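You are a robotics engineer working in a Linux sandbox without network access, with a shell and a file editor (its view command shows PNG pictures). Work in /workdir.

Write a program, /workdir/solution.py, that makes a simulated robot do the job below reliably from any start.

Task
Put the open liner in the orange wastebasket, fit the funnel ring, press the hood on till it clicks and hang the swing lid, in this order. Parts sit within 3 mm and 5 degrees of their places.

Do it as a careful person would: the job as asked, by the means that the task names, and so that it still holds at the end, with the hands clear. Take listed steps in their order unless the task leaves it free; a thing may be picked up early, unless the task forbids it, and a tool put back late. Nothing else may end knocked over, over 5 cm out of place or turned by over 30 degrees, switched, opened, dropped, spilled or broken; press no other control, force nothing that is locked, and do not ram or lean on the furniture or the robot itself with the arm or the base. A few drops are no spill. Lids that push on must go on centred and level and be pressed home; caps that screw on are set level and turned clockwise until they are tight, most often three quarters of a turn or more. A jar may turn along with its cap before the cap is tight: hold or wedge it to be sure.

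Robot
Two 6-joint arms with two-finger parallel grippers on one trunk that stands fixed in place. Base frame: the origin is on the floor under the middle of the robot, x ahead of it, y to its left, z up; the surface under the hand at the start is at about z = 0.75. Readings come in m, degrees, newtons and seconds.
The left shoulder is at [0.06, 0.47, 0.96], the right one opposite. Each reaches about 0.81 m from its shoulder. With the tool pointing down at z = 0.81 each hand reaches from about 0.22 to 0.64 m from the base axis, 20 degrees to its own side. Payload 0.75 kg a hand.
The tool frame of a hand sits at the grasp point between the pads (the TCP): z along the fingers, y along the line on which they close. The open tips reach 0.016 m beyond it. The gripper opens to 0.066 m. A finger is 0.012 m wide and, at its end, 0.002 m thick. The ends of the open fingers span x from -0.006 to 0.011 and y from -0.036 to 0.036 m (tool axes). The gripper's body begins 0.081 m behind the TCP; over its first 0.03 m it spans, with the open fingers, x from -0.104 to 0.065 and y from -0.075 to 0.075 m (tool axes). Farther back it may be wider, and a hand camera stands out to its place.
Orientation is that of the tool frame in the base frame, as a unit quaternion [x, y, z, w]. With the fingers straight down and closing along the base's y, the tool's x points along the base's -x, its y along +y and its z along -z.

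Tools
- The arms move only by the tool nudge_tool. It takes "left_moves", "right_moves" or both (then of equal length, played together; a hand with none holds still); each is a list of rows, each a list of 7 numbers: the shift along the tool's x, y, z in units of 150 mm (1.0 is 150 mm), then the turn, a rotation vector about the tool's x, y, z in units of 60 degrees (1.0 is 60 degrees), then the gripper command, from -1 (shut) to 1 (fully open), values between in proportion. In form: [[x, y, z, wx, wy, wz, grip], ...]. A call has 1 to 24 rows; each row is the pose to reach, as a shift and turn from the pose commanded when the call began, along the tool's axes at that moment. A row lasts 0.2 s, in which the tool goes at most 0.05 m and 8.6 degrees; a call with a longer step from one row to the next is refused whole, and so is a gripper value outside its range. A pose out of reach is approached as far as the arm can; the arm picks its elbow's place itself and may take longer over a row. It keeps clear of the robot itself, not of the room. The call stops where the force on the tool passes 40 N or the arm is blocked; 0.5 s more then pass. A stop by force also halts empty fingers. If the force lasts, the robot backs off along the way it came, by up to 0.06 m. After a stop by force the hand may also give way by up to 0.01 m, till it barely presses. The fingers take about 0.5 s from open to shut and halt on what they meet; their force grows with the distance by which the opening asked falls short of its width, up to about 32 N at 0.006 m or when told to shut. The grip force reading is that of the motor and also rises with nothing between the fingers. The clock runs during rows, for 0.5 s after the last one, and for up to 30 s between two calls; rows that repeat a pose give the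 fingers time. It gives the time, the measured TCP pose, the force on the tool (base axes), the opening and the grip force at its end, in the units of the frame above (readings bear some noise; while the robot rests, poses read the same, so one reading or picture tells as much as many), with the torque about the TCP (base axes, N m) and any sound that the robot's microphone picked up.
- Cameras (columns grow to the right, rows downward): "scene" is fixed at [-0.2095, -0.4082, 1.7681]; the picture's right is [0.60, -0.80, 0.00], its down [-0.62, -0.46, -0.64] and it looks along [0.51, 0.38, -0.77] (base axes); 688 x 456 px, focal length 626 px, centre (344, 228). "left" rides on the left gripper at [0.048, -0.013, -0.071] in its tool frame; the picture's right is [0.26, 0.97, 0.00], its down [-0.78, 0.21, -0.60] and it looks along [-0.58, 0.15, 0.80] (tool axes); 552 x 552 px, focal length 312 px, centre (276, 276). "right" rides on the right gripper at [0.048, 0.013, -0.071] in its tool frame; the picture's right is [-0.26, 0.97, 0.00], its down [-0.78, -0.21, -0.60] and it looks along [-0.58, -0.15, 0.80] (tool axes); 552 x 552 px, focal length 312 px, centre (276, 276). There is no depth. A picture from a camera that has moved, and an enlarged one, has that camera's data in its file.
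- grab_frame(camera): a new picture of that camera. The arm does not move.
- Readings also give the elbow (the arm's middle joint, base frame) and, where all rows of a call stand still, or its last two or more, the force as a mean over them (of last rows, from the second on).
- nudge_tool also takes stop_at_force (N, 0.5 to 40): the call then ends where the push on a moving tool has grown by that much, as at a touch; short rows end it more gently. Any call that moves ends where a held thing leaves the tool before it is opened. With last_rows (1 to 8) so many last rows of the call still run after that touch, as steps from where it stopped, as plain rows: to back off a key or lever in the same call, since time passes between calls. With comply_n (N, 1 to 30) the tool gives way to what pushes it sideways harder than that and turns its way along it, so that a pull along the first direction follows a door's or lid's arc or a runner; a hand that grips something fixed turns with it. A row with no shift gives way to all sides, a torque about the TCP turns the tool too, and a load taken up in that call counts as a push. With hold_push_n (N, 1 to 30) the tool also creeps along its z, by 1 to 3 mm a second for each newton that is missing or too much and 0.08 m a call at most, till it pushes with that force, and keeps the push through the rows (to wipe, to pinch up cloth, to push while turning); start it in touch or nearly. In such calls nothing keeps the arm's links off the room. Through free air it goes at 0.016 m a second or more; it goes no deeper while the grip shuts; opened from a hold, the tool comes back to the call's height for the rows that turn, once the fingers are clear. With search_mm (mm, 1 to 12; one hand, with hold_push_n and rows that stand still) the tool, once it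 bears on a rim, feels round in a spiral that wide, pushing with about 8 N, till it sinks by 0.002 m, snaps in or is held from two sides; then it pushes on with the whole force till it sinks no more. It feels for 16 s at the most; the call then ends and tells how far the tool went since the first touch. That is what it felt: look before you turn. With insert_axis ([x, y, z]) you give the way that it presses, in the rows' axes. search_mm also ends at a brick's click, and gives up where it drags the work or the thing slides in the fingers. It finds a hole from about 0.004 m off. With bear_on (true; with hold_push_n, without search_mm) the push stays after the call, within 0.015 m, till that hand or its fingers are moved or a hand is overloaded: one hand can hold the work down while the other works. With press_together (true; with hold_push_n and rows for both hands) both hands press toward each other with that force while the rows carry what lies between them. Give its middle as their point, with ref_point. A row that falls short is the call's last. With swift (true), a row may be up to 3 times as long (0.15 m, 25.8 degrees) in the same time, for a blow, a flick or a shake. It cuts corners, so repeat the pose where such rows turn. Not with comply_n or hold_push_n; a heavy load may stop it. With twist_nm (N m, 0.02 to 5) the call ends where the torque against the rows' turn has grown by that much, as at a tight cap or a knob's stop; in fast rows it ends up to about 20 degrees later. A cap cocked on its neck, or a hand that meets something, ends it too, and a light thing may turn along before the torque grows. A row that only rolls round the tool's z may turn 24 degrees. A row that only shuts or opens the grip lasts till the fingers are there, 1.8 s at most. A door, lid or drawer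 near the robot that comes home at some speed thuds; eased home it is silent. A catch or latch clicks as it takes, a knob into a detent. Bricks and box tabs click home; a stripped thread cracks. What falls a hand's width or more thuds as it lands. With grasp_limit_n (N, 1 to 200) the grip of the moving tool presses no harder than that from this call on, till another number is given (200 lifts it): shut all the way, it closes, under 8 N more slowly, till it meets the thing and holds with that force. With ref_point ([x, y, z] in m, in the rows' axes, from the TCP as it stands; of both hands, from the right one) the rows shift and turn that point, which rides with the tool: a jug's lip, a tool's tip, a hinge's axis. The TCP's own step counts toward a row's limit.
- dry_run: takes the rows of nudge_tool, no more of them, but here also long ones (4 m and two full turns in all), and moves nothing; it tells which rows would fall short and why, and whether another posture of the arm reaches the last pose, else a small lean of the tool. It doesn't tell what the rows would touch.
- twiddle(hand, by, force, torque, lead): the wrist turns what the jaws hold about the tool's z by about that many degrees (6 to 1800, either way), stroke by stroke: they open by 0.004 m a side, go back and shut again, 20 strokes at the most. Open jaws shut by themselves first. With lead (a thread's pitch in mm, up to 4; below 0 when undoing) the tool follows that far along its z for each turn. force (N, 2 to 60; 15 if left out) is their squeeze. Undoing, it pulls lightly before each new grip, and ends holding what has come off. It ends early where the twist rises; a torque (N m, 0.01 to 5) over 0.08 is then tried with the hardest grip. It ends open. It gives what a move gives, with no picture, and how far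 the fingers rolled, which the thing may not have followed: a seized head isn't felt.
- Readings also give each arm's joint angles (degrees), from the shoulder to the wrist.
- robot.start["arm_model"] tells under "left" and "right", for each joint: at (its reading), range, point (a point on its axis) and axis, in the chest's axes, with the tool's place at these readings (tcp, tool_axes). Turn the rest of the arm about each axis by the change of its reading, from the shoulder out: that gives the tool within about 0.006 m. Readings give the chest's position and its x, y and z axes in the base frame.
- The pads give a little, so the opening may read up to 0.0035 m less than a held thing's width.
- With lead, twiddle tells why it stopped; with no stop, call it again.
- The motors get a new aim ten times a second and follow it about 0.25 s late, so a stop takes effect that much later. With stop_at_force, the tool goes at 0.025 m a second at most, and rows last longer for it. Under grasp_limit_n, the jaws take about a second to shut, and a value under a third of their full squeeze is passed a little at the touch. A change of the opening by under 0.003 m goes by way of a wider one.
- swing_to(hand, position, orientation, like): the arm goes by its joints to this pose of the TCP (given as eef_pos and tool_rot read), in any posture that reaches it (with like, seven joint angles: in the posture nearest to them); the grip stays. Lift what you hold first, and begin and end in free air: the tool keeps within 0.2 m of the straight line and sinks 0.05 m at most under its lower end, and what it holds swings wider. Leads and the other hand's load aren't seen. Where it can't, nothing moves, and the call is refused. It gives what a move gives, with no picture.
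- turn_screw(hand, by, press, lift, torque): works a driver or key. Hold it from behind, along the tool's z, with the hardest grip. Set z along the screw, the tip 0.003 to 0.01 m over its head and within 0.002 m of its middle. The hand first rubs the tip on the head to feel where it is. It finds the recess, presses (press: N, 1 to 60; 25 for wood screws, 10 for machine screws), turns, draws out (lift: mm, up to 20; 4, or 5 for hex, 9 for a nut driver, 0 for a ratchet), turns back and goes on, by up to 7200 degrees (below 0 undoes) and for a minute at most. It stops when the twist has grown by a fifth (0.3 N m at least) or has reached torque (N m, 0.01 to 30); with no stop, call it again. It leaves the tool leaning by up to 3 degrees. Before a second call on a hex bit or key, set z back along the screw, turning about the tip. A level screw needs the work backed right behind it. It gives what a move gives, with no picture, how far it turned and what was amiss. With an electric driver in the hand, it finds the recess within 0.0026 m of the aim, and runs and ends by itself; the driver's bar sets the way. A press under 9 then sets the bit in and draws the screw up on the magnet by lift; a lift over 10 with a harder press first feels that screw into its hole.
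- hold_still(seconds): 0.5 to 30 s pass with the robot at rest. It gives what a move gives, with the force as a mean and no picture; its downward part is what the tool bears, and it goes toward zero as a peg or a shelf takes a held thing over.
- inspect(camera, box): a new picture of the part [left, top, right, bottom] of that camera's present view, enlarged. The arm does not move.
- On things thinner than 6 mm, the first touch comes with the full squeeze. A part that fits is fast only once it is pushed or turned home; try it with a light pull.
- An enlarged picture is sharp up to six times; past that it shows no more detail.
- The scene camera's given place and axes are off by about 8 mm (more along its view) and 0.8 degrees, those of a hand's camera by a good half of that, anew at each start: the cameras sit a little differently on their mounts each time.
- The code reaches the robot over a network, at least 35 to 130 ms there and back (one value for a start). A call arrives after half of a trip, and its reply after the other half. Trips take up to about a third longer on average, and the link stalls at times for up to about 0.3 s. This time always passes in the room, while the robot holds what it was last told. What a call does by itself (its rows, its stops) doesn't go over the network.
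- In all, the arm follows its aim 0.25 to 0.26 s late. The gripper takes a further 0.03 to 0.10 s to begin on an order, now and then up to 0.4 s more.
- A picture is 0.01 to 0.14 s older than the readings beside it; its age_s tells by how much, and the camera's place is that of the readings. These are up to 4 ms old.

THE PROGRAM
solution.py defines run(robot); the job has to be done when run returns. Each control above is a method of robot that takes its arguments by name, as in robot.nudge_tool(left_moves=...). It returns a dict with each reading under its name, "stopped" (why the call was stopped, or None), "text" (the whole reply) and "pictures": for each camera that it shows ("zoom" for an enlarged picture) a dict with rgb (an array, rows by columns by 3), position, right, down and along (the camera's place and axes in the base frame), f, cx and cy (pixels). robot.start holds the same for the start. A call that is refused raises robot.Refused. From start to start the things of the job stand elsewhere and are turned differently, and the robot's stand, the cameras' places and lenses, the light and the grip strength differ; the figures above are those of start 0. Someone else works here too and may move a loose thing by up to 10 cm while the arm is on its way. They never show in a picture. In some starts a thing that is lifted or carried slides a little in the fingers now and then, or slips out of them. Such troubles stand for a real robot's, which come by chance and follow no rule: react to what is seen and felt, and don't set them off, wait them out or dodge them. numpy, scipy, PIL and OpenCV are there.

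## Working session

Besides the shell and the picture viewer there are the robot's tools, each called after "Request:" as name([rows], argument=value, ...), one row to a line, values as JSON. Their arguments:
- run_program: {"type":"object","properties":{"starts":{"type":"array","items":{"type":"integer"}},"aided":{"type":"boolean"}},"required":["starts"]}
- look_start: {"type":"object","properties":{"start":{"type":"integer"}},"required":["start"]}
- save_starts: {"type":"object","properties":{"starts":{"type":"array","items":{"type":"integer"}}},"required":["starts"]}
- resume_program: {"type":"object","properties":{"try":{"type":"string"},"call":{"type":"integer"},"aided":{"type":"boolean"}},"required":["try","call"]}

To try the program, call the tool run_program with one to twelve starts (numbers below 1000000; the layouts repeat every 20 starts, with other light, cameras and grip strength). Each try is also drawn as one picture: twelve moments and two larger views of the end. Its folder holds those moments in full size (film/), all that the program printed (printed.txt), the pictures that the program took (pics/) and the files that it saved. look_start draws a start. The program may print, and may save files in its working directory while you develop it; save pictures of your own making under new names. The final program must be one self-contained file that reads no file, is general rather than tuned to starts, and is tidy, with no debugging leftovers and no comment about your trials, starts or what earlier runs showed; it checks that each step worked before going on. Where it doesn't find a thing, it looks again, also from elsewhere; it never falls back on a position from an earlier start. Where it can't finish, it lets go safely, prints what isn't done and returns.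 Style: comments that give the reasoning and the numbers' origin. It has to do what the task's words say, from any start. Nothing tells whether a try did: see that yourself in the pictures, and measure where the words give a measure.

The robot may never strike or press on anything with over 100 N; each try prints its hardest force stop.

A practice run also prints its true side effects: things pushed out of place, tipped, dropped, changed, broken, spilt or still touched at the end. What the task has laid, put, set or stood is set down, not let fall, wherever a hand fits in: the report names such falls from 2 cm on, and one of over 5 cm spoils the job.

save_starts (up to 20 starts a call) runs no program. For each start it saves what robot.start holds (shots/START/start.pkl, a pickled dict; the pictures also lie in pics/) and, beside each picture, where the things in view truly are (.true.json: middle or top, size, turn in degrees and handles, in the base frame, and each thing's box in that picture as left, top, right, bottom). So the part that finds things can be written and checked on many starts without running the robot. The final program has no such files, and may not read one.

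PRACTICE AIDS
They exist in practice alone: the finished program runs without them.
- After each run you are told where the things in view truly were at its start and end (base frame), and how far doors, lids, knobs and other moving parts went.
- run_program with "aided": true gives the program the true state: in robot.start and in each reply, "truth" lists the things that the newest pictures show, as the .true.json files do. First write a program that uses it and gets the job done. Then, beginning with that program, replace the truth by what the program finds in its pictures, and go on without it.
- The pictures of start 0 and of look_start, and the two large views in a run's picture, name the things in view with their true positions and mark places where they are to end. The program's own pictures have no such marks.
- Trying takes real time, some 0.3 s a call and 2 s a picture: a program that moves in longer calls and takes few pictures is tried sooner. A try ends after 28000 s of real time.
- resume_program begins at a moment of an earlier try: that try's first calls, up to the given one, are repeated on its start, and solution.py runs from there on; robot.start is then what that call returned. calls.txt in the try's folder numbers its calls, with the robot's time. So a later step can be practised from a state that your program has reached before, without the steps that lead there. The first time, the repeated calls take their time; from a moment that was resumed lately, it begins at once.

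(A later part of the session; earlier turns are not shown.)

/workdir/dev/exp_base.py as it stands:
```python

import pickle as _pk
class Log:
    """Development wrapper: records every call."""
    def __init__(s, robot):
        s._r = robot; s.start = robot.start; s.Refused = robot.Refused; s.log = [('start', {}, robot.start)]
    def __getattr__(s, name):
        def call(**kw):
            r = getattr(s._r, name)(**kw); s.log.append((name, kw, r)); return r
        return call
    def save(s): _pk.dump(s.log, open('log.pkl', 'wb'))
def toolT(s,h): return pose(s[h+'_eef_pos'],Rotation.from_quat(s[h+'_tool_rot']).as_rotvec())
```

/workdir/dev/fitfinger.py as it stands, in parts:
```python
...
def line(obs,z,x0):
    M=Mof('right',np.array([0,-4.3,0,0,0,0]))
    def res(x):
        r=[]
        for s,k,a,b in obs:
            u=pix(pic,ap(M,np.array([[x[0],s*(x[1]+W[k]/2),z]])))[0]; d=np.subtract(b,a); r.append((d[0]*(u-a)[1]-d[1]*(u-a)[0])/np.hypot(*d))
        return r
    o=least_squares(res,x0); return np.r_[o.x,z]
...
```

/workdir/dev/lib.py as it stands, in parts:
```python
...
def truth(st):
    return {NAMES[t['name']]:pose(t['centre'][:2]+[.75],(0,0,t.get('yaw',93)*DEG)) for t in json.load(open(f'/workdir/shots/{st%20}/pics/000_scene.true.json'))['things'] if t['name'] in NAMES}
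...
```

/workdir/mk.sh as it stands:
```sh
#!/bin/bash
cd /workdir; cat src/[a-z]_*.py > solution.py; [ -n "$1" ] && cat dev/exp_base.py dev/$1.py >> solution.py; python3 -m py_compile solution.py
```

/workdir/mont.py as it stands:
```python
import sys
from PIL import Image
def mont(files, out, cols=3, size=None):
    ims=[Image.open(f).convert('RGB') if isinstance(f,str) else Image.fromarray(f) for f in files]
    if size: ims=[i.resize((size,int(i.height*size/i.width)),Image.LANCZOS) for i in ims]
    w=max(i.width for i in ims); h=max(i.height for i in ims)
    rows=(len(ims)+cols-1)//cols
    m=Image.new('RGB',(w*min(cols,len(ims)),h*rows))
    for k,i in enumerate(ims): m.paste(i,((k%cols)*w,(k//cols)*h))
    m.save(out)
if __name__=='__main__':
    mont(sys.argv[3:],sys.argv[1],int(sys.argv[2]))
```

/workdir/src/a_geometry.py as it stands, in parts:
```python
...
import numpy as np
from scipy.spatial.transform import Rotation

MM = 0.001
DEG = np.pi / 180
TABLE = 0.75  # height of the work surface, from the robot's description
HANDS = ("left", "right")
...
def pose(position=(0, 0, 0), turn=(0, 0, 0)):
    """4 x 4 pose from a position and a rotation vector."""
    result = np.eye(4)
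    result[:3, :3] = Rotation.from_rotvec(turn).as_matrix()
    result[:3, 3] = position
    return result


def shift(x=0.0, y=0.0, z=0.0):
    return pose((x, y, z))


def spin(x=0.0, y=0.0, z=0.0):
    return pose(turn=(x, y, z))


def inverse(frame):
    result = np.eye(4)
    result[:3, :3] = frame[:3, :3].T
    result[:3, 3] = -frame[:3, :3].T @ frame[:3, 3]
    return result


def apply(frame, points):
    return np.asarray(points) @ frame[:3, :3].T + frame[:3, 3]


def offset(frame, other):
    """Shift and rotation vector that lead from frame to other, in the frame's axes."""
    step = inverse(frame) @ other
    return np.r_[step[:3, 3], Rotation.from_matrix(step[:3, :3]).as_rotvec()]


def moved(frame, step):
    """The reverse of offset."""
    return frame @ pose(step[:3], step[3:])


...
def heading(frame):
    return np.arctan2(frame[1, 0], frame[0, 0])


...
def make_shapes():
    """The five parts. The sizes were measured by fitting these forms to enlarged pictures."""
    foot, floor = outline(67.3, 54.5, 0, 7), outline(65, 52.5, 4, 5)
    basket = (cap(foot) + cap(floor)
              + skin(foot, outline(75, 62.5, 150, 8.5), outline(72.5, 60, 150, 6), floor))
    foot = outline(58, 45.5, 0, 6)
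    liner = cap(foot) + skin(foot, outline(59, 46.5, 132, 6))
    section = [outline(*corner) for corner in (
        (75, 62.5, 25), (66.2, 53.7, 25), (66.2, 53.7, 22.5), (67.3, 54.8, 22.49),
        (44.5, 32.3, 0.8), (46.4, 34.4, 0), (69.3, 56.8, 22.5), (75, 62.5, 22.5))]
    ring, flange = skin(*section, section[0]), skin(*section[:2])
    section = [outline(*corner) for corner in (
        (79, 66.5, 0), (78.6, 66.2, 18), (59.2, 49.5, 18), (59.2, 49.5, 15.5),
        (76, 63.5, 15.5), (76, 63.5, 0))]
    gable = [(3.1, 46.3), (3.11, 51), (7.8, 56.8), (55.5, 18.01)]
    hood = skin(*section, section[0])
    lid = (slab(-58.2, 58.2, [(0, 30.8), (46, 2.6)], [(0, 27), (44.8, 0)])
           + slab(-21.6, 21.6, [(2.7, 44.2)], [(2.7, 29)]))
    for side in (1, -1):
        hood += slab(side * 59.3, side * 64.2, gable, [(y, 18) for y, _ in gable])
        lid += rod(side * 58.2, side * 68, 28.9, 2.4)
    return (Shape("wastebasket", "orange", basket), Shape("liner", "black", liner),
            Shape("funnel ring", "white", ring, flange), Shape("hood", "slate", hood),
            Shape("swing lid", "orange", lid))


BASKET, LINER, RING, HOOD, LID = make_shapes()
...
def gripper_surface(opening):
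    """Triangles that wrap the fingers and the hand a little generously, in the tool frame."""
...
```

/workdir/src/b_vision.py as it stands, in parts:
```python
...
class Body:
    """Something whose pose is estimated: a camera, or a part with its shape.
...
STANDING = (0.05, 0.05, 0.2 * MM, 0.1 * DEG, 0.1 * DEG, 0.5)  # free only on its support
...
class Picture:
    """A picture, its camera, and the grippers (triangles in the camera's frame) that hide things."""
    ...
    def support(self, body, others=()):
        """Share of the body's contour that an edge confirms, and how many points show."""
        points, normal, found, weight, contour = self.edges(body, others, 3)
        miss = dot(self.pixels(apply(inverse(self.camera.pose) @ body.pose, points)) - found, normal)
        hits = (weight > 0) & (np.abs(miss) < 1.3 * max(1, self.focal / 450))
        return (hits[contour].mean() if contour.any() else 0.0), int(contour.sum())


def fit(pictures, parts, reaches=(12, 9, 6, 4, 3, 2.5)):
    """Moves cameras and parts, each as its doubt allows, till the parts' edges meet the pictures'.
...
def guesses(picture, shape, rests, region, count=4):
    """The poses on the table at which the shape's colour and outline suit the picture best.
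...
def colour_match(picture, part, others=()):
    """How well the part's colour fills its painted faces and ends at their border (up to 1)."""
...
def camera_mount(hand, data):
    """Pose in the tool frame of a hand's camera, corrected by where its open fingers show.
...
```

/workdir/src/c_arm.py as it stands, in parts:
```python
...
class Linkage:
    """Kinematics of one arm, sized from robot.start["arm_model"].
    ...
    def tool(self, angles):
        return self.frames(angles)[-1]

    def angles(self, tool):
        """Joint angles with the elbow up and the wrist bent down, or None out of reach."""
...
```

```bash
cd /workdir; cat > dev/exp3.py <<'EOF'
def run(robot):
    robot = Log(robot)
    try: main(robot)
    finally: robot.save()
def main(robot):
    np.set_printoptions(suppress=True, linewidth=200)
    st = {'r': robot.start}
    K = {h: Linkage(robot.start, h) for h in HANDS}
    cmd = {h: K[h].angles(toolT(robot.start,h)) for h in HANDS}
    def play(h, path):
        ref = K[h].tool(cmd[h])
        st['r'] = robot.nudge_tool(**{h+'_moves': [list(offset(ref, K[h].tool(a))/([.15]*3+[60*DEG]*3))+[1] for a in path]})
        cmd[h] = path[-1].copy(); return toolT(st['r'],h)
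    def go(h, b):
        a = cmd[h]; path = list(np.linspace(a,b,41)[1:]); play(h,path[:20]); return play(h,path[20:])
    D = spin(y=np.pi)
    go('left', K['left'].angles(shift(.25,.62,1.12)@D))
    h = 'right'; rng = np.random.default_rng(0)
    for goal in (shift(.4,-.2,.95)@D, shift(.47,-.12,.95)@spin(x=.35)@spin(z=1)@D):
        b0 = K[h].angles(goal); go(h, K[h].angles(shift(z=.05)@goal)); go(h, b0); print((b0/DEG).round())
        run_up = np.array([1.5,-2.5,-2,1.5,-1.5,1.5])*DEG
        band = np.array([.3,-.5,-.4,.1,-.1,.3])*DEG
        for name, prof in (('fast',[.5,1,1,0,0]),('med',[.5,1,1,.66,.33,0,0]),('slow',[.5,1,1,.8,.6,.4,.2,0,0]),('relax',[.5,1,1,.66,.33,0,0,0,0])):
            E = []; F = []
            for i in range(10):
                g = shift(*rng.normal(0,1.5*MM,3))@goal; b = K[h].angles(g)
                T = play(h, [b+run_up*u for u in prof]+([b+band] if name=='relax' else []))
                E.append((T-g)[:3,3]/MM)
                if name=='relax':
                    T1 = play(h,[b+band]*5)
                    T2 = play(h,[b+band+np.array([0,u,0,0,0,0])*DEG for u in (.4,.8,1.2,1.6)])
                    F.append(np.r_[(T1-T)[:3,3],(T2-T1)[:3,3]]/MM)
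            print(name, np.mean(E,0).round(2), np.std(E,0).round(2))
        print('rest, descent', np.mean(F,0).round(2), np.std(F,0).round(2))
EOF
./mk.sh exp3
```

```text
(no output)
```

Request:
run_program(starts=[1,12], aided=true)

```text
start 1: the program ran to its end; ended at 273 s after 130 calls; force stops 0; side effects: none; picture: runs/007_start1/film.png
truly, at the start (base frame, m): open liner middle [0.37, 0.205, 0.808]; desk bin top [0.398, 0.026, 0.754], turned 124.0 degrees; funnel ring middle [0.388, -0.171, 0.762], turned -1.0 degrees; swing lid middle [0.344, 0.348, 0.772], turned -95.0 degrees; basket hood middle [0.466, -0.352, 0.778], turned 171.0 degrees; orange wastebasket middle [0.398, 0.026, 0.825], turned 124.0 degrees
truly, at the end (base frame, m): open liner middle [0.37, 0.205, 0.808]; desk bin top [0.398, 0.026, 0.754], turned 124.0 degrees; funnel ring middle [0.388, -0.171, 0.762], turned -1.0 degrees; swing lid middle [0.344, 0.348, 0.772], turned -95.0 degrees; basket hood middle [0.466, -0.352, 0.778], turned 171.0 degrees; orange wastebasket middle [0.398, 0.026, 0.825], turned 124.0 degrees; sponge middle [0.65, -0.34, 0.766]; cleaning cloth middle [0.75, -0.082, 0.753], its own corners [[0.612, 0.038, 0.753], [0.63, -0.218, 0.753], [0.887, -0.202, 0.754], [0.871, 0.056, 0.755]], 100% lying open; paper cup middle [0.67, 0.12, 0.806], turned -90.0 degrees; basket leaflet middle [0.519, 0.595, 0.857], turned -82.0 degrees; spray bottle trigger middle [0.813, -0.34, 0.975], turned to -0.0 degrees (shut 0.0, open 20.0)
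truly, parts that move: spray bottle trigger turns from 0 (shut) to 20 (open) degrees: -0 at the start, -0 to -0 on the way, -0 at the end
[38. 17. 88. -0. 75. 38.]
fast [-0.69  3.93  5.35] [0.73 1.11 0.57]
med [-0.59  3.94  5.15] [0.33 0.42 0.72]
slow [-0.61  4.02  5.35] [0.22 0.36 0.46]
relax [-0.67  3.6   5.31] [0.59 0.68 0.4 ]
rest, descent [ 0.07  0.06  0.06  0.34  0.37 -7.9 ] [0.06 0.05 0.05 0.48 0.38 1.27]
[ 34.  30.  70.  18.  69. -28.]
fast [-0.21  3.5   4.4 ] [0.89 1.49 1.59]
med [-0.13  3.81  5.69] [0.39 0.5  0.34]
slow [-1.19  4.    5.94] [0.62 0.7  0.83]
relax [-0.36  3.3   5.89] [0.75 0.83 0.62]
rest, descent [ 0.37  0.25  0.05  0.13  0.14 -9.65] [0.54 0.31 0.11 0.65 0.4  1.41]

start 12: the program ran to its end; ended at 275 s after 130 calls; force stops 0; side effects: none; picture: runs/007_start12/film.png
truly, at the start (base frame, m): open liner middle [0.37, 0.105, 0.808]; desk bin top [0.341, -0.09, 0.754], turned 11.0 degrees; funnel ring middle [0.42, -0.305, 0.762], turned 24.0 degrees; swing lid middle [0.314, 0.299, 0.772], turned -21.0 degrees; basket hood middle [0.406, -0.535, 0.778], turned 146.0 degrees; orange wastebasket middle [0.341, -0.09, 0.825], turned 11.0 degrees; paper cup middle [0.67, 0.02, 0.806], turned -90.0 degrees; spare bin bag middle [0.612, 0.176, 0.757]
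truly, at the end (base frame, m): open liner middle [0.37, 0.105, 0.808]; desk bin top [0.341, -0.09, 0.754], turned 11.0 degrees; funnel ring middle [0.42, -0.305, 0.762], turned 24.0 degrees; swing lid middle [0.314, 0.299, 0.772], turned -21.0 degrees; basket hood middle [0.406, -0.535, 0.778], turned 146.0 degrees; orange wastebasket middle [0.341, -0.09, 0.825], turned 11.0 degrees; paper cup middle [0.67, 0.02, 0.806], turned -90.0 degrees; cleaning cloth middle [0.75, -0.182, 0.753], its own corners [[0.612, -0.062, 0.753], [0.63, -0.318, 0.753], [0.887, -0.302, 0.754], [0.871, -0.044, 0.755]], 100% lying open; spare bin bag middle [0.612, 0.176, 0.757]; empty can middle [0.76, 0.11, 0.807], turned -90.0 degrees; sponge middle [0.65, -0.44, 0.766]; lid middle [0.86, 0.03, 0.96], turned -90.0 degrees; basket leaflet middle [0.521, 0.487, 0.857], turned -87.0 degrees; water bottle middle [0.86, 0.03, 0.856], turned -90.0 degrees
[38. 17. 88. -0. 75. 38.]
fast [1.19 2.28 4.33] [0.34 0.53 0.56]
med [0.26 2.71 3.97] [0.57 0.65 0.66]
slow [0.82 2.59 4.03] [0.35 0.39 0.43]
relax [0.29 2.3  3.77] [0.64 0.33 0.72]
rest, descent [ 0.08  0.09  0.08  0.44  0.37 -7.77] [0.1  0.08 0.09 0.4  0.35 0.74]
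[ 34.  30.  70.  18.  69. -28.]
fast [1.58 1.5  4.37] [0.75 0.37 0.36]
med [0.99 2.08 4.01] [0.39 0.42 0.59]
slow [0.53 2.45 4.06] [0.55 0.23 0.8 ]
relax [0.23 1.83 3.39] [0.59 0.64 0.84]
rest, descent [ 0.16  0.2   0.18  0.37  0.31 -9.49] [0.27 0.27 0.11 0.57 0.56 1.51]
```

```bash
cd /workdir; python3 - <<'EOF'
s=open('src/c_arm.py').read()
s+='''
    def solve(self, tool):
        """As angles, but None also near a joint's limit or with the arm all but stretched."""
        angles = self.angles(tool)
        if angles is None or angles[2] < self.crank + 12 * DEG or angles[4] < 15 * DEG:
            return None
        return angles if ((angles > self.limits[0] + 7 * DEG) & (angles < self.limits[1] - 7 * DEG)).all() else None


class Trouble(Exception):
    """A step did not work out; the text says how."""


# The joints stick and slip. One that has slid for a while rests behind its command by LAG
# (measured), repeatably to about 0.5 mm at the tool. RUN_UP is the travel that this takes.
LAG = np.array([0.35, 0.55, 0.45, 0.1, 0.1, 0.3]) * DEG
RUN_UP = np.array([1.0, 1.8, 1.5, 1.0, 1.0, 1.1]) * DEG
SAG = np.array([0, 0.3, 0, 0, 0, 0]) * DEG
FULL_OPENING = 0.066


class Hand:
    """One arm. All poses here are true ones: the readings are corrected by `error`."""

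    def __init__(self, rig, name):
        self.rig, self.name = rig, name
        self.side = 1 if name == "left" else -1
        self.linkage = Linkage(rig.reading, name)
        self.error = np.zeros(6)  # true minus read joint angles, learnt from the pictures
        self.aim = self.read()  # joint angles last commanded
        self.opening = FULL_OPENING  # opening last commanded
        self.mount, self.mount_quality = camera_mount(name, rig.reading["pictures"][name])

    def read(self):
        reading = self.rig.reading
        turn = Rotation.from_quat(reading[self.name + "_tool_rot"]).as_rotvec()
        return self.linkage.angles(pose(reading[self.name + "_eef_pos"], turn))

    def tool(self):
        return self.linkage.tool(self.read() + self.error)

    def width(self):
        return self.rig.reading[self.name + "_gripper_width"]

    def angles_for(self, tool):
        angles = self.linkage.angles(tool)
        if angles is None:
            raise Trouble(f"a pose is out of the {self.name} hand's reach")
        return angles - self.error

    def play(self, rows, **options):
        """Sends joint angles as rows of tool poses. Returns why the robot stopped, or None."""
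        units = np.repeat([0.15, 60 * DEG], 3)
        for k in range(0, len(rows), 24):
            origin = self.linkage.tool(self.aim)
            moves = [[*map(float, offset(origin, self.linkage.tool(row)) / units),
                      2 * float(self.opening) / FULL_OPENING - 1] for row in rows[k:k + 24]]
            self.rig.reading = self.rig.robot.nudge_tool(**{self.name + "_moves": moves}, **options)
            self.aim = np.array(rows[k:k + 24][-1])
            # After a stop, or a row that fell short, the robot's command is where the tool is.
            short = np.abs(self.aim - self.read()).max() > 6 * DEG
            if self.rig.reading["stopped"] or short:
                self.aim = self.read()
                return self.rig.reading["stopped"] or "fell short"
        return None

    def move(self, waypoints, pace=1.0):
        """Moves through joint waypoints, at pace times 0.15 m and 35 degrees a second."""
        corners = np.array([self.aim, *waypoints])
        path = np.concatenate([corners[:1]] + [np.linspace(a, b, 9)[1:] for a, b in zip(corners, corners[1:])])
        tools = [self.linkage.tool(angles) for angles in path]
        steps = np.array([offset(a, b) for a, b in zip(tools, tools[1:])]).reshape(-1, 2, 3)
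        clock = np.r_[0, np.cumsum((np.linalg.norm(steps, axis=2) / (0.03, 7 * DEG)).max(1) / pace + 1e-6)]
        ticks = np.linspace(0, clock[-1], int(clock[-1]) + 2)[1:]
        stopped = self.play(np.array([np.interp(ticks, clock, joint) for joint in path.T]).T)
        if stopped:
            raise Trouble(f"the {self.name} arm was stopped: {stopped}")

    def go(self, tool, pace=1.0):
        self.move([self.angles_for(tool)], pace)

    def glide(self, tool, pace=0.5):
        """As go, but in a straight line."""
        start = self.tool()
        self.move([self.angles_for(moved(start, offset(start, tool) * share))
                   for share in (0.25, 0.5, 0.75, 1)], pace)

    def grip(self, opening, **options):
        self.opening = opening
        self.play([self.aim] * 3, **options)

    def approach(self, tool, way):
        """Plans a landing from the direction `way`: the run-up and the expected lag."""
        run_up = self.angles_for(shift(*way) @ tool) - self.angles_for(tool)
        signs = np.where(run_up < 0, -1, 1)
        return signs * np.maximum(np.abs(run_up), RUN_UP), -signs * LAG - SAG

    def land(self, tool, approach, tolerance, tries):
        """Runs up to the pose, again with the lag corrected till it is within tolerance.

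        Height counts half, because a lowering follows. The lag is learnt in place.
        """
        run_up, lag = approach
        goal = self.angles_for(tool)
        for attempt in range(tries):
            if np.abs(self.aim - goal).max() > 2 * np.abs(run_up).max():
                self.move([goal + lag + run_up], 0.6)
            start, top = self.aim, goal + lag + run_up
            rows = [(start + top) / 2, top] + [goal + lag + run_up * s for s in (1, 0.8, 0.6, 0.4, 0.2, 0, 0)]
            stopped = self.play(rows)
            if stopped:
                raise Trouble(f"the {self.name} arm was stopped: {stopped}")
            lag += np.clip(goal - self.read(), -DEG, DEG) * (1 if attempt == 0 else 0.5)
            if np.linalg.norm((self.tool() - tool)[:3, 3] * (1, 1, 0.5)) < tolerance:
                break
'''
open('src/c_arm.py','w').write(s)
EOF
cat > src/d_rig.py <<'EOF'


# ---------------------------------------------------------------- seeing with the hands

DOWN = spin(y=np.pi)  # fingers down, closing along y
UPRIGHT = [np.eye(4)]
WORK_AREA = ((0.14, 0.7), (-0.77, 0.63))
# Tool places (left hand; mirrored for the right) from which the table is searched: high, and
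# on the robot's side of the clutter at the back. The hand's camera looks ahead of the tool.
LOOKOUTS = [(0.34, 0.26, 1.16), (0.36, 0.45, 1.16), (0.42, 0.22, 1.1), (0.25, 0.2, 1.16),
            (0.26, 0.5, 1.16), (0.32, 0.08, 1.08)]
PARKING = (0.24, 0.45, 1.14)
UNCALIBRATED = (0.01,) * 3 + (3 * DEG,) * 3
CALIBRATED = (4 * MM,) * 3 + (1.2 * DEG,) * 3


class Rig:
    """The robot, its hands and what is known about the parts."""

    def __init__(self, robot):
        self.robot, self.reading = robot, robot.start
        self.hands = [Hand(self, name) for name in HANDS]
        self.left, self.right = self.hands
        self.places = {}  # shape -> pose where it was last seen
        self.sightings = []  # (hand, read joint angles, number of the place, part in the tool frame)
        self.spots = []  # for each number: x, y and yaw of a place where a part stood
        self.spot_of = {}  # shape -> number

    def other(self, hand):
        return self.right if hand is self.left else self.left

    def picture(self, hand, around=None, radius=0.11):
        """A new picture of the hand's camera, enlarged to a ball around a point if one is given."""
        camera = hand.tool() @ hand.mount
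        if around is None:
            data = self.robot.grab_frame(camera=hand.name)["pictures"][hand.name]
            if hand.mount_quality < 0.9 and hand.width() > FULL_OPENING - 0.6 * MM:
                hand.mount, hand.mount_quality = max(
                    (hand.mount, hand.mount_quality), camera_mount(hand.name, data), key=lambda m: m[1])
                camera = hand.tool() @ hand.mount
        else:
            lens = self.robot.start["pictures"][hand.name]
            size = len(lens["rgb"])
            x, y, z = apply(inverse(camera), around)
            half = int(np.clip(1.1 * lens["f"] * radius / z, 70, size / 2))
            u, v = np.clip(np.array([x, y]) * lens["f"] / z + size / 2, half, size - half).astype(int).tolist()
            data = self.robot.inspect(camera=hand.name, box=[u - half, v - half, u + half, v + half])["pictures"]["zoom"]
        known = sum(sighting[0] is hand for sighting in self.sightings) > 2
        return Picture(data, Body(camera, CALIBRATED if known else UNCALIBRATED),
                       [apply(inverse(camera) @ h.tool(), gripper_surface(h.width())) for h in self.hands])

    def calibrate(self):
        """Fits the joints' errors and the parts' places to all sightings so far.

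        Constant joint offsets explain the readings' error to about 1 mm and 0.3 degrees.
        """
        spread = np.tile([0.4, 0.8, 0.8, 2.5, 2.5, 2.5], 2) * DEG

        def misfit(values):
            errors, spots = values[:12].reshape(2, 6), values[12:].reshape(-1, 3)
            return np.concatenate([values[:12] / spread] + [
                offset(shift(*spots[number, :2], TABLE) @ spin(z=spots[number, 2]),
                       hand.linkage.tool(angles + errors[self.hands.index(hand)]) @ seen)
                / np.repeat([1.5 * MM, 0.6 * DEG], 3) for hand, angles, number, seen in self.sightings[-16:]])

        values = np.concatenate([hand.error for hand in self.hands] + self.spots)
        values = least_squares(misfit, values, loss="soft_l1", f_scale=1.5, x_scale=0.01, max_nfev=4).x
        self.left.error, self.right.error = values[:12].reshape(2, 6)
        self.spots = list(values[12:].reshape(-1, 3))

    def record(self, hand, picture, part):
        """Learns from a part that stands upright on the table; returns its pose as this hand sees it."""
        seen = hand.mount @ inverse(picture.camera.pose) @ part.pose
        number = self.spot_of.get(part.shape)
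        x, y, yaw = (np.inf, 0, 0) if number is None else self.spots[number]
        if np.cos(heading(part.pose) - yaw) < 0:
            seen = seen @ spin(z=np.pi)  # all parts look the same after half a turn
        if np.hypot(part.pose[0, 3] - x, part.pose[1, 3] - y) > 5 * picture.camera.doubt[0]:
            number = self.spot_of[part.shape] = len(self.spots)
            self.spots.append(np.r_[part.pose[:2, 3], heading(hand.tool() @ seen)])
        self.sightings.append((hand, hand.read(), number, seen))
        self.calibrate()
        picture.camera.pose = hand.tool() @ hand.mount
        self.places[part.shape] = hand.tool() @ seen
        return self.places[part.shape]

    def recognise(self, picture, shape, region, rests=UPRIGHT):
        """The best fit of a shape that lies on the table within the region, or None.

        The picture's camera is left at the pose that goes with this fit.
        """
        camera, best = picture.camera.pose, (0, None, picture.camera.pose)
        for guess in guesses(picture, shape, rests, region):
            picture.camera.pose, part = camera, Body(guess, STANDING, shape)
            fit([picture], [part])
            (support, count), colour = picture.support(part), colour_match(picture, part)
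            if support > 0.6 and colour > 0.35 and count > 120 and support + colour > best[0]:
                best = (support + colour, part, picture.camera.pose)
        picture.camera.pose = best[2]
        return best[1]

    def park(self, hand):
        hand.go(shift(*np.multiply(PARKING, (1, hand.side, 1))) @ DOWN)

    def search(self, hand, shapes):
        """Looks from one lookout after the other till all shapes are found; returns the rest."""
        missing = list(shapes)
        for x, y, z in LOOKOUTS:
            if not missing:
                break
            hand.go(shift(x, hand.side * y, z) @ DOWN)
            picture = self.picture(hand)
            for shape in list(missing):
                part = self.recognise(picture, shape, WORK_AREA)
                if part:
                    self.record(hand, picture, part)
                    missing.remove(shape)
        return missing

    def relocate(self, hand, shape, slack=0.035):
        """Finds a part again near its last place, in a new picture. Returns its pose or None."""
        picture = self.picture(hand)
        part = self.recognise(picture, shape, [(c - slack, c + slack) for c in self.places[shape][:2, 3]])
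        return self.record(hand, picture, part) if part else None
EOF
sed -i 's/^from scipy.spatial.transform import Rotation/from scipy.optimize import least_squares\nfrom scipy.spatial.transform import Rotation/' src/a_geometry.py
cat > src/e_plan.py <<'EOF'


# ---------------------------------------------------------------- choosing grips and views

TIP = shift(3 * MM, 0, 16 * MM)  # middle of the fingers' end in the tool frame
# Points on the gripper's hull: the body as the robot's description gives it, camera and wrist.
HULL = np.array([(x, y, z) for x in (-0.104, -0.02, 0.065) for y in (-0.075, 0, 0.075) for z in (-0.081, -0.111)]
                + [(x, y, -0.036) for x in (-0.023, 0.021) for y in (-0.042, 0.042)]
                + [(0.06, 0, -0.06), (0, 0, -0.16), (0, 0, -0.21)])
# Heights of the parts' feet in the finished basket: its floor is 4 mm thick, the ring's 2.5 mm
# flange lies on the 150 mm rim, the hood's plate on the flange, and the pins in the notches.
SEAT = {LINER: 4 * MM, RING: 127.5 * MM, HOOD: 137 * MM, LID: 156.8 * MM}
# Where the fingers' end goes on each part, and the direction in which the fingers close there.
PINCHES = {LINER: [((0, 46.5, 117), 90), ((59, 0, 117), 0)],
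           RING: [((0, 55, 17), 90), ((67.5, 0, 17), 0)],
           HOOD: [((61.7, 0, 30), 0)],
           LID: [((0, 0, 32.5), 90)]}
APPROACH_OPENING = {LINER: 0.04, RING: 0.04, HOOD: 0.03, LID: 0.03}


def grips(shape):
    """Tool poses in the part's frame, with their leans. A lean keeps the pads flat on the wall."""
    for (point, closing), half, flip, lean in itertools.product(
            PINCHES[shape], (0, np.pi), (0, np.pi), np.arange(-50, 51, 10) * DEG):
        yield (spin(z=half) @ shift(*np.multiply(point, MM)) @ spin(z=(closing - 90) * DEG + flip)
               @ DOWN @ spin(y=lean) @ inverse(TIP)), abs(lean)


def clearance(points, shape, frame):
    """Least distance of points from the box round a part."""
    local = apply(inverse(frame), points) - (0, 0, shape.size[2] / 2)
    return np.linalg.norm(np.maximum(np.abs(local) - shape.size * (1, 1, 0.5), 0), axis=1).min()


def carry_path(start, end, turn):
    """Poses of a part on its way from start to end, both at carrying height, turning by `turn`."""
    return [shift(*(start[:3, 3] + (end - start)[:3, 3] * share)) @ spin(z=turn * share ** 1.5)
            @ shift(*-start[:3, 3]) @ start for share in np.linspace(0, 1, 13)]


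def raised(frame, height):
    """The pose with its origin at this height."""
    return shift(z=height - frame[2, 3]) @ frame


def solve_path(hand, tools):
    """Joint angles along tool poses, or None if the arm cannot follow them without a jump."""
    path = []
    for tool in tools:
        path.append(hand.linkage.solve(tool))
        if path[-1] is None or np.abs(path[-1] - path[-2:][0]).max() > 60 * DEG:
            return None
    return np.array(path)


def plan_transfer(hands, shape, source, target, travel, obstacles):
    """Chooses hand, grip and turn for taking a part from source to target via the height travel."""
    options = []
    for hand, (grip, lean) in itertools.product(hands, grips(shape)):
        pick = source @ grip
        ends = [hand.linkage.solve(tool) for tool in (pick, raised(source, travel) @ grip)]
        if any(angles is None for angles in ends):
            continue
        hull = apply(pick, HULL)
        room = min([hull[:, 2].min() - TABLE] + [clearance(hull, *obstacle) for obstacle in obstacles.items()])
        # The clutter is behind the parts, so the hand should not jut out beyond its part.
        jut = hull[:, 0].max() - apply(source, shape.triangles.reshape(-1, 3))[:, 0].max()
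        for half in (0, np.pi):
            goal = target @ spin(z=half)
            over = hand.linkage.solve(raised(goal, travel) @ grip)
            if over is None or room < 8 * MM:
                continue
            stretch = min(angles[2] for angles in ends + [over])
            turn = (heading(goal) - heading(source) + np.pi) % (2 * np.pi) - np.pi
            cost = ((lean / (20 * DEG)) ** 2 + max(0, 45 * DEG - stretch) / (15 * DEG) + max(0, jut + 0.01) / 0.012
                    + max(0, 0.03 - room) / 0.007)
            options += [(cost + abs(way) / (150 * DEG), hand, grip, goal, way)
                        for way in (turn, turn - np.copysign(2 * np.pi, turn))]
    for cost, hand, grip, goal, turn in sorted(options, key=lambda option: option[0]):
        path = [source] + carry_path(raised(source, travel), raised(goal, travel), turn) + [goal]
        if solve_path(hand, [frame @ grip for frame in path]) is not None:
            return hand, grip, goal, turn, cost
    return None
EOF
cd dev; python3 - <<'EOF'
from lib import *
import time
class H: pass
for st in range(20):
    s=pickle.load(open(f'/workdir/shots/{st}/start.pkl','rb')); T=truth(st); hands=[]
    for n in HANDS:
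        h=H(); h.name=n; h.linkage=Linkage(s,n); hands.append(h)
    out=[]; obst=dict(T); t0=time.time()
    for sh in (LINER,RING,HOOD,LID):
        obst.pop(sh); r=plan_transfer(hands,sh,T[sh],T[BASKET]@shift(z=SEAT[sh]),{LID:.96}.get(sh,.92),obst)
        out.append('none' if r is None else '%s lean %2d turn %4d cost %4.1f'%(r[0].name[0],np.arccos(-r[1][2,2])/DEG+.5,r[3]/DEG,r[4]))
    print(st,' | '.join(out),round(time.time()-t0,1))
EOF
```

```text
0 l lean 10 turn   -2 cost  0.3 | r lean 10 turn   26 cost  0.4 | r lean  0 turn -183 cost  1.5 | l lean 10 turn  -79 cost  4.7 0.2
1 l lean 10 turn   31 cost  0.9 | r lean 20 turn  -55 cost  2.1 | r lean 10 turn  132 cost  1.1 | l lean 10 turn   38 cost  3.9 0.2
2 l lean 30 turn   -2 cost  2.3 | r lean  0 turn   29 cost  0.2 | r lean  0 turn   24 cost  0.2 | l lean 30 turn   98 cost  9.4 0.2
3 l lean 50 turn   66 cost 14.0 | r lean  0 turn  -19 cost  0.1 | r lean  0 turn   31 cost  0.2 | none 0.1
4 l lean 30 turn  -95 cost  5.3 | r lean  0 turn    0 cost  0.0 | r lean  0 turn   16 cost  0.1 | l lean 50 turn   83 cost 10.5 0.2
5 l lean 40 turn   39 cost  5.2 | r lean  0 turn   11 cost  0.1 | r lean 10 turn   50 cost  2.4 | l lean 40 turn   33 cost  7.0 0.1
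6 l lean 40 turn   18 cost  4.7 | none | r lean 50 turn   35 cost  7.9 | l lean 40 turn   15 cost  7.7 0.1
7 l lean 30 turn    0 cost  3.2 | r lean  0 turn  -45 cost  0.3 | r lean  0 turn   72 cost  0.5 | l lean 30 turn    3 cost  7.0 0.3
8 l lean 10 turn  -24 cost  0.6 | r lean  0 turn   45 cost  0.4 | r lean 10 turn   36 cost  0.5 | l lean 20 turn -112 cost  2.9 0.3
9 l lean 10 turn -106 cost  1.4 | r lean 10 turn   76 cost  1.0 | r lean 10 turn  -22 cost  0.8 | l lean 20 turn   58 cost  4.8 0.3
10 l lean 10 turn -124 cost  1.5 | r lean  0 turn  -11 cost  0.1 | r lean 10 turn  -17 cost  0.4 | l lean 20 turn   52 cost  4.7 0.2
11 l lean 10 turn   11 cost  0.3 | r lean 10 turn   99 cost  0.9 | r lean 10 turn   13 cost  0.4 | l lean 10 turn   10 cost  3.5 0.4
12 r lean 30 turn  -81 cost  4.5 | r lean  0 turn  -13 cost  0.1 | r lean  0 turn   44 cost  0.3 | none 0.2
13 r lean 20 turn  -81 cost  2.6 | r lean  0 turn  -25 cost  0.2 | r lean  0 turn   31 cost  0.2 | none 0.1
14 l lean 20 turn  -80 cost  2.9 | r lean 10 turn  -56 cost  1.1 | r lean 20 turn   99 cost  2.4 | l lean 30 turn  -82 cost  8.0 0.1
15 r lean 30 turn -107 cost  4.3 | r lean  0 turn  -11 cost  0.1 | r lean  0 turn  -69 cost  0.5 | l lean 50 turn  -98 cost  9.9 0.2
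16 l lean  0 turn  -36 cost  0.2 | r lean  0 turn   69 cost  0.5 | r lean  0 turn   49 cost  0.3 | l lean 10 turn   54 cost  0.7 0.2
17 l lean 30 turn  -72 cost  3.7 | r lean 30 turn  -54 cost  7.2 | none | none 0.2
18 r lean 50 turn   72 cost  7.1 | r lean 10 turn   98 cost  0.9 | r lean 10 turn  -18 cost  0.4 | l lean 40 turn   67 cost  8.5 0.2
19 l lean 20 turn  -17 cost  1.1 | r lean  0 turn  -65 cost  0.4 | r lean 10 turn  -45 cost  0.8 | l lean 20 turn  -33 cost  4.0 0.2
```

```bash
cd /workdir; ls; cat mk.sh; wc -l src/*.py dev/*.py; cat src/a_geometry.py
```

```text
__pycache__
dev
mk.sh
mont.py
pics
runs
shots
solution.py
src
start0
v
#!/bin/bash
cd /workdir; cat src/[a-z]_*.py > solution.py; [ -n "$1" ] && cat dev/exp_base.py dev/$1.py >> solution.py; python3 -m py_compile solution.py
  201 src/a_geometry.py
  256 src/b_vision.py
  162 src/c_arm.py
  124 src/d_rig.py
   83 src/e_plan.py
   40 dev/exp1.py
   40 dev/exp2.py
   34 dev/exp3.py
   12 dev/exp_base.py
   68 dev/fitfinger.py
   40 dev/fitshape.py
  132 dev/geo0.py
   20 dev/lib.py
   11 dev/plot.py
   28 dev/t_err.py
   21 dev/t_err2.py
   19 dev/t_find.py
   19 dev/t_fric.py
 1310 total
import itertools

import cv2
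import numpy as np
from scipy.optimize import least_squares
from scipy.spatial.transform import Rotation

MM = 0.001
DEG = np.pi / 180
TABLE = 0.75  # height of the work surface, from the robot's description
HANDS = ("left", "right")


# ---------------------------------------------------------------- rigid motions

def pose(position=(0, 0, 0), turn=(0, 0, 0)):
    """4 x 4 pose from a position and a rotation vector."""
    result = np.eye(4)
    result[:3, :3] = Rotation.from_rotvec(turn).as_matrix()
    result[:3, 3] = position
    return result


def shift(x=0.0, y=0.0, z=0.0):
    return pose((x, y, z))


def spin(x=0.0, y=0.0, z=0.0):
    return pose(turn=(x, y, z))


def inverse(frame):
    result = np.eye(4)
    result[:3, :3] = frame[:3, :3].T
    result[:3, 3] = -frame[:3, :3].T @ frame[:3, 3]
    return result


def apply(frame, points):
    return np.asarray(points) @ frame[:3, :3].T + frame[:3, 3]


def offset(frame, other):
    """Shift and rotation vector that lead from frame to other, in the frame's axes."""
    step = inverse(frame) @ other
    return np.r_[step[:3, 3], Rotation.from_matrix(step[:3, :3]).as_rotvec()]


def moved(frame, step):
    """The reverse of offset."""
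    return frame @ pose(step[:3], step[3:])


def from_axes(x, y, z, position):
    """Pose from axes that are rounded, hence not quite square to each other."""
    return pose(position, Rotation.from_matrix(np.c_[x, y, z]).as_rotvec())


def heading(frame):
    return np.arctan2(frame[1, 0], frame[0, 0])


def unit(vectors):
    return vectors / np.maximum(np.linalg.norm(vectors, axis=-1, keepdims=True), 1e-12)


def dot(a, b):
    return (a * b).sum(-1)


# ---------------------------------------------------------------- shapes

def outline(half_x, half_y, z, radius=0):
    """Level rectangle, with rounded corners if a radius is given."""
    points = []
    for k, (sx, sy) in enumerate(((1, 1), (-1, 1), (-1, -1), (1, -1))):
        for angle in np.linspace(k, k + 1, 5 if radius else 1) * np.pi / 2:
            points.append((sx * (half_x - radius) + radius * np.cos(angle),
                           sy * (half_y - radius) + radius * np.sin(angle), z))
    return points


def skin(*loops):
    """Triangles that join each closed loop to the next."""
    return [triangle for a, b in zip(loops, loops[1:]) for i in range(len(a))
            for triangle in ((a[i - 1], a[i], b[i]), (a[i - 1], b[i], b[i - 1]))]


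def cap(loop):
    return [(loop[0], a, b) for a, b in zip(loop[1:], loop[2:])]


def slab(x0, x1, top, bottom):
    """Prism along x; top and bottom give the y >= 0 half of its symmetric section."""
    top, bottom = ([(-y, z) for y, z in half[::-1] if y > 0] + half for half in (top, bottom))
    ends = [[(x, y, z) for y, z in top + bottom[::-1]] for x in (x0, x1)]
    return skin(*ends) + [triangle for e in ends for i in range(len(top) - 1)
                          for triangle in cap([e[i], e[i + 1], e[-2 - i], e[-1 - i]])]


def rod(x0, x1, z, radius):
    ends = [[(x, radius * np.cos(a), z + radius * np.sin(a))
             for a in np.arange(14) * np.pi / 7] for x in (x0, x1)]
    return skin(*ends) + cap(ends[1])


def behind(triangles, eye, points):
    """Which points have a triangle between them and the eye."""
    rays, corners = points - eye, triangles - eye
    sides = np.cross(corners, np.roll(corners, -1, 1))
    volume = dot(sides[:, 0], corners[:, 2])
    a, b, c = (rays @ (sides[:, k] * np.sign(volume)[:, None]).T for k in range(3))
    # A point's own faces must not count, so the last 0.4 mm of the ray are left out.
    reach = 1 - 0.4 * MM / np.linalg.norm(rays, axis=1, keepdims=True)
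    return ((a > 0) & (b > 0) & (c > 0) & (np.abs(volume) < (a + b + c) * reach)).any(1)


class Shape:
    """A part's surface (given in mm) and points every 3 mm along its edges.

    The origin is the middle of the part's foot, x runs along its long side.
    `painted` are the faces that show the part's colour from above (all, if left out).
    """

    def __init__(self, name, colour, triangles, painted=None):
        self.name, self.colour = name, colour
        self.triangles = np.array(triangles, float) * MM
        self.painted = self.triangles if painted is None else np.array(painted, float) * MM
        self.size = np.abs(self.triangles).max((0, 1))
        wings = {}
        for triangle in self.triangles.round(7):
            for k in range(3):
                ends = tuple(sorted(map(tuple, (triangle[k - 2], triangle[k - 1]))))
                wings.setdefault(ends, []).append(triangle[k])
        samples = []
        for (a, b), tips in wings.items():
            a, span = np.array(a), np.subtract(b, a)
            along, tips = unit(span), np.array([tips[0], tips[-1]]) - a
            faces = unit(tips - np.outer(tips @ along, along))
            count = int(np.linalg.norm(span) / (3 * MM) + 0.5)
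            if faces[0] @ faces[1] > -0.995:
                samples += [(a + span * (i + 0.5) / count, along, *faces) for i in range(count)]
        self.points, self.along, self.face_a, self.face_b = np.array(samples).transpose(1, 0, 2)
        # The facets of a rounded corner show as an edge only on the contour.
        self.sharp = dot(self.face_a, self.face_b) > -0.88

    def visible(self, eye):
        """Indices of the edge points seen from eye, and which of them lie on a contour."""
        across = np.cross(self.along, self.points - eye)
        contour = dot(across, self.face_a) * dot(across, self.face_b) > 0
        index = np.flatnonzero(contour | self.sharp)
        index = index[~behind(self.triangles, eye, self.points[index])]
        return index, contour[index]


def make_shapes():
    """The five parts. The sizes were measured by fitting these forms to enlarged pictures."""
    foot, floor = outline(67.3, 54.5, 0, 7), outline(65, 52.5, 4, 5)
    basket = (cap(foot) + cap(floor)
              + skin(foot, outline(75, 62.5, 150, 8.5), outline(72.5, 60, 150, 6), floor))
    foot = outline(58, 45.5, 0, 6)
    liner = cap(foot) + skin(foot, outline(59, 46.5, 132, 6))
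    section = [outline(*corner) for corner in (
        (75, 62.5, 25), (66.2, 53.7, 25), (66.2, 53.7, 22.5), (67.3, 54.8, 22.49),
        (44.5, 32.3, 0.8), (46.4, 34.4, 0), (69.3, 56.8, 22.5), (75, 62.5, 22.5))]
    ring, flange = skin(*section, section[0]), skin(*section[:2])
    section = [outline(*corner) for corner in (
        (79, 66.5, 0), (78.6, 66.2, 18), (59.2, 49.5, 18), (59.2, 49.5, 15.5),
        (76, 63.5, 15.5), (76, 63.5, 0))]
    gable = [(3.1, 46.3), (3.11, 51), (7.8, 56.8), (55.5, 18.01)]
    hood = skin(*section, section[0])
    lid = (slab(-58.2, 58.2, [(0, 30.8), (46, 2.6)], [(0, 27), (44.8, 0)])
           + slab(-21.6, 21.6, [(2.7, 44.2)], [(2.7, 29)]))
    for side in (1, -1):
        hood += slab(side * 59.3, side * 64.2, gable, [(y, 18) for y, _ in gable])
        lid += rod(side * 58.2, side * 68, 28.9, 2.4)
    return (Shape("wastebasket", "orange", basket), Shape("liner", "black", liner),
            Shape("funnel ring", "white", ring, flange), Shape("hood", "slate", hood),
            Shape("swing lid", "orange", lid))


BASKET, LINER, RING, HOOD, LID = make_shapes()

# A finger's outline as its own camera sees it, in the tool frame with y counted from the
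# pad: the back, the end and the front edge. Triangulated from pictures at several openings.
FINGER_EDGES = np.array([[(15.4, 16.4, -18), (9.1, 2.1, 14)],
                         [(7.6, 0.4, 16), (-0.9, 0.4, 16)],
                         [(-3.1, 0.7, 11), (-15.6, 4.1, -25)]]) * MM


def gripper_surface(opening):
    """Triangles that wrap the fingers and the hand a little generously, in the tool frame."""
    def section(x0, x1, y0, y1, z):
        return [(x0, y0, z), (x1, y0, z), (x1, y1, z), (x0, y1, z)]

    finger = [section(-3.5, 10, -0.7, 3, 17.3), section(-15.5, 17, 0, 18.5, -18),
              section(-23, 21, 0, 32, -36), section(-34, 21, 0, 42, -72)]
    finger = np.array(skin(*finger) + cap(finger[0])) + (0, opening / 2 / MM, 0)
    body = [section(-34, 21, -75, 75, -72), section(-45, 30, -75, 75, -115),
            section(-30, 30, -30, 30, -116), section(-30, 30, -30, 30, -220)]
    return np.concatenate([finger, finger * (1, -1, 1), skin(*body) + cap(body[0])]) * MM
```

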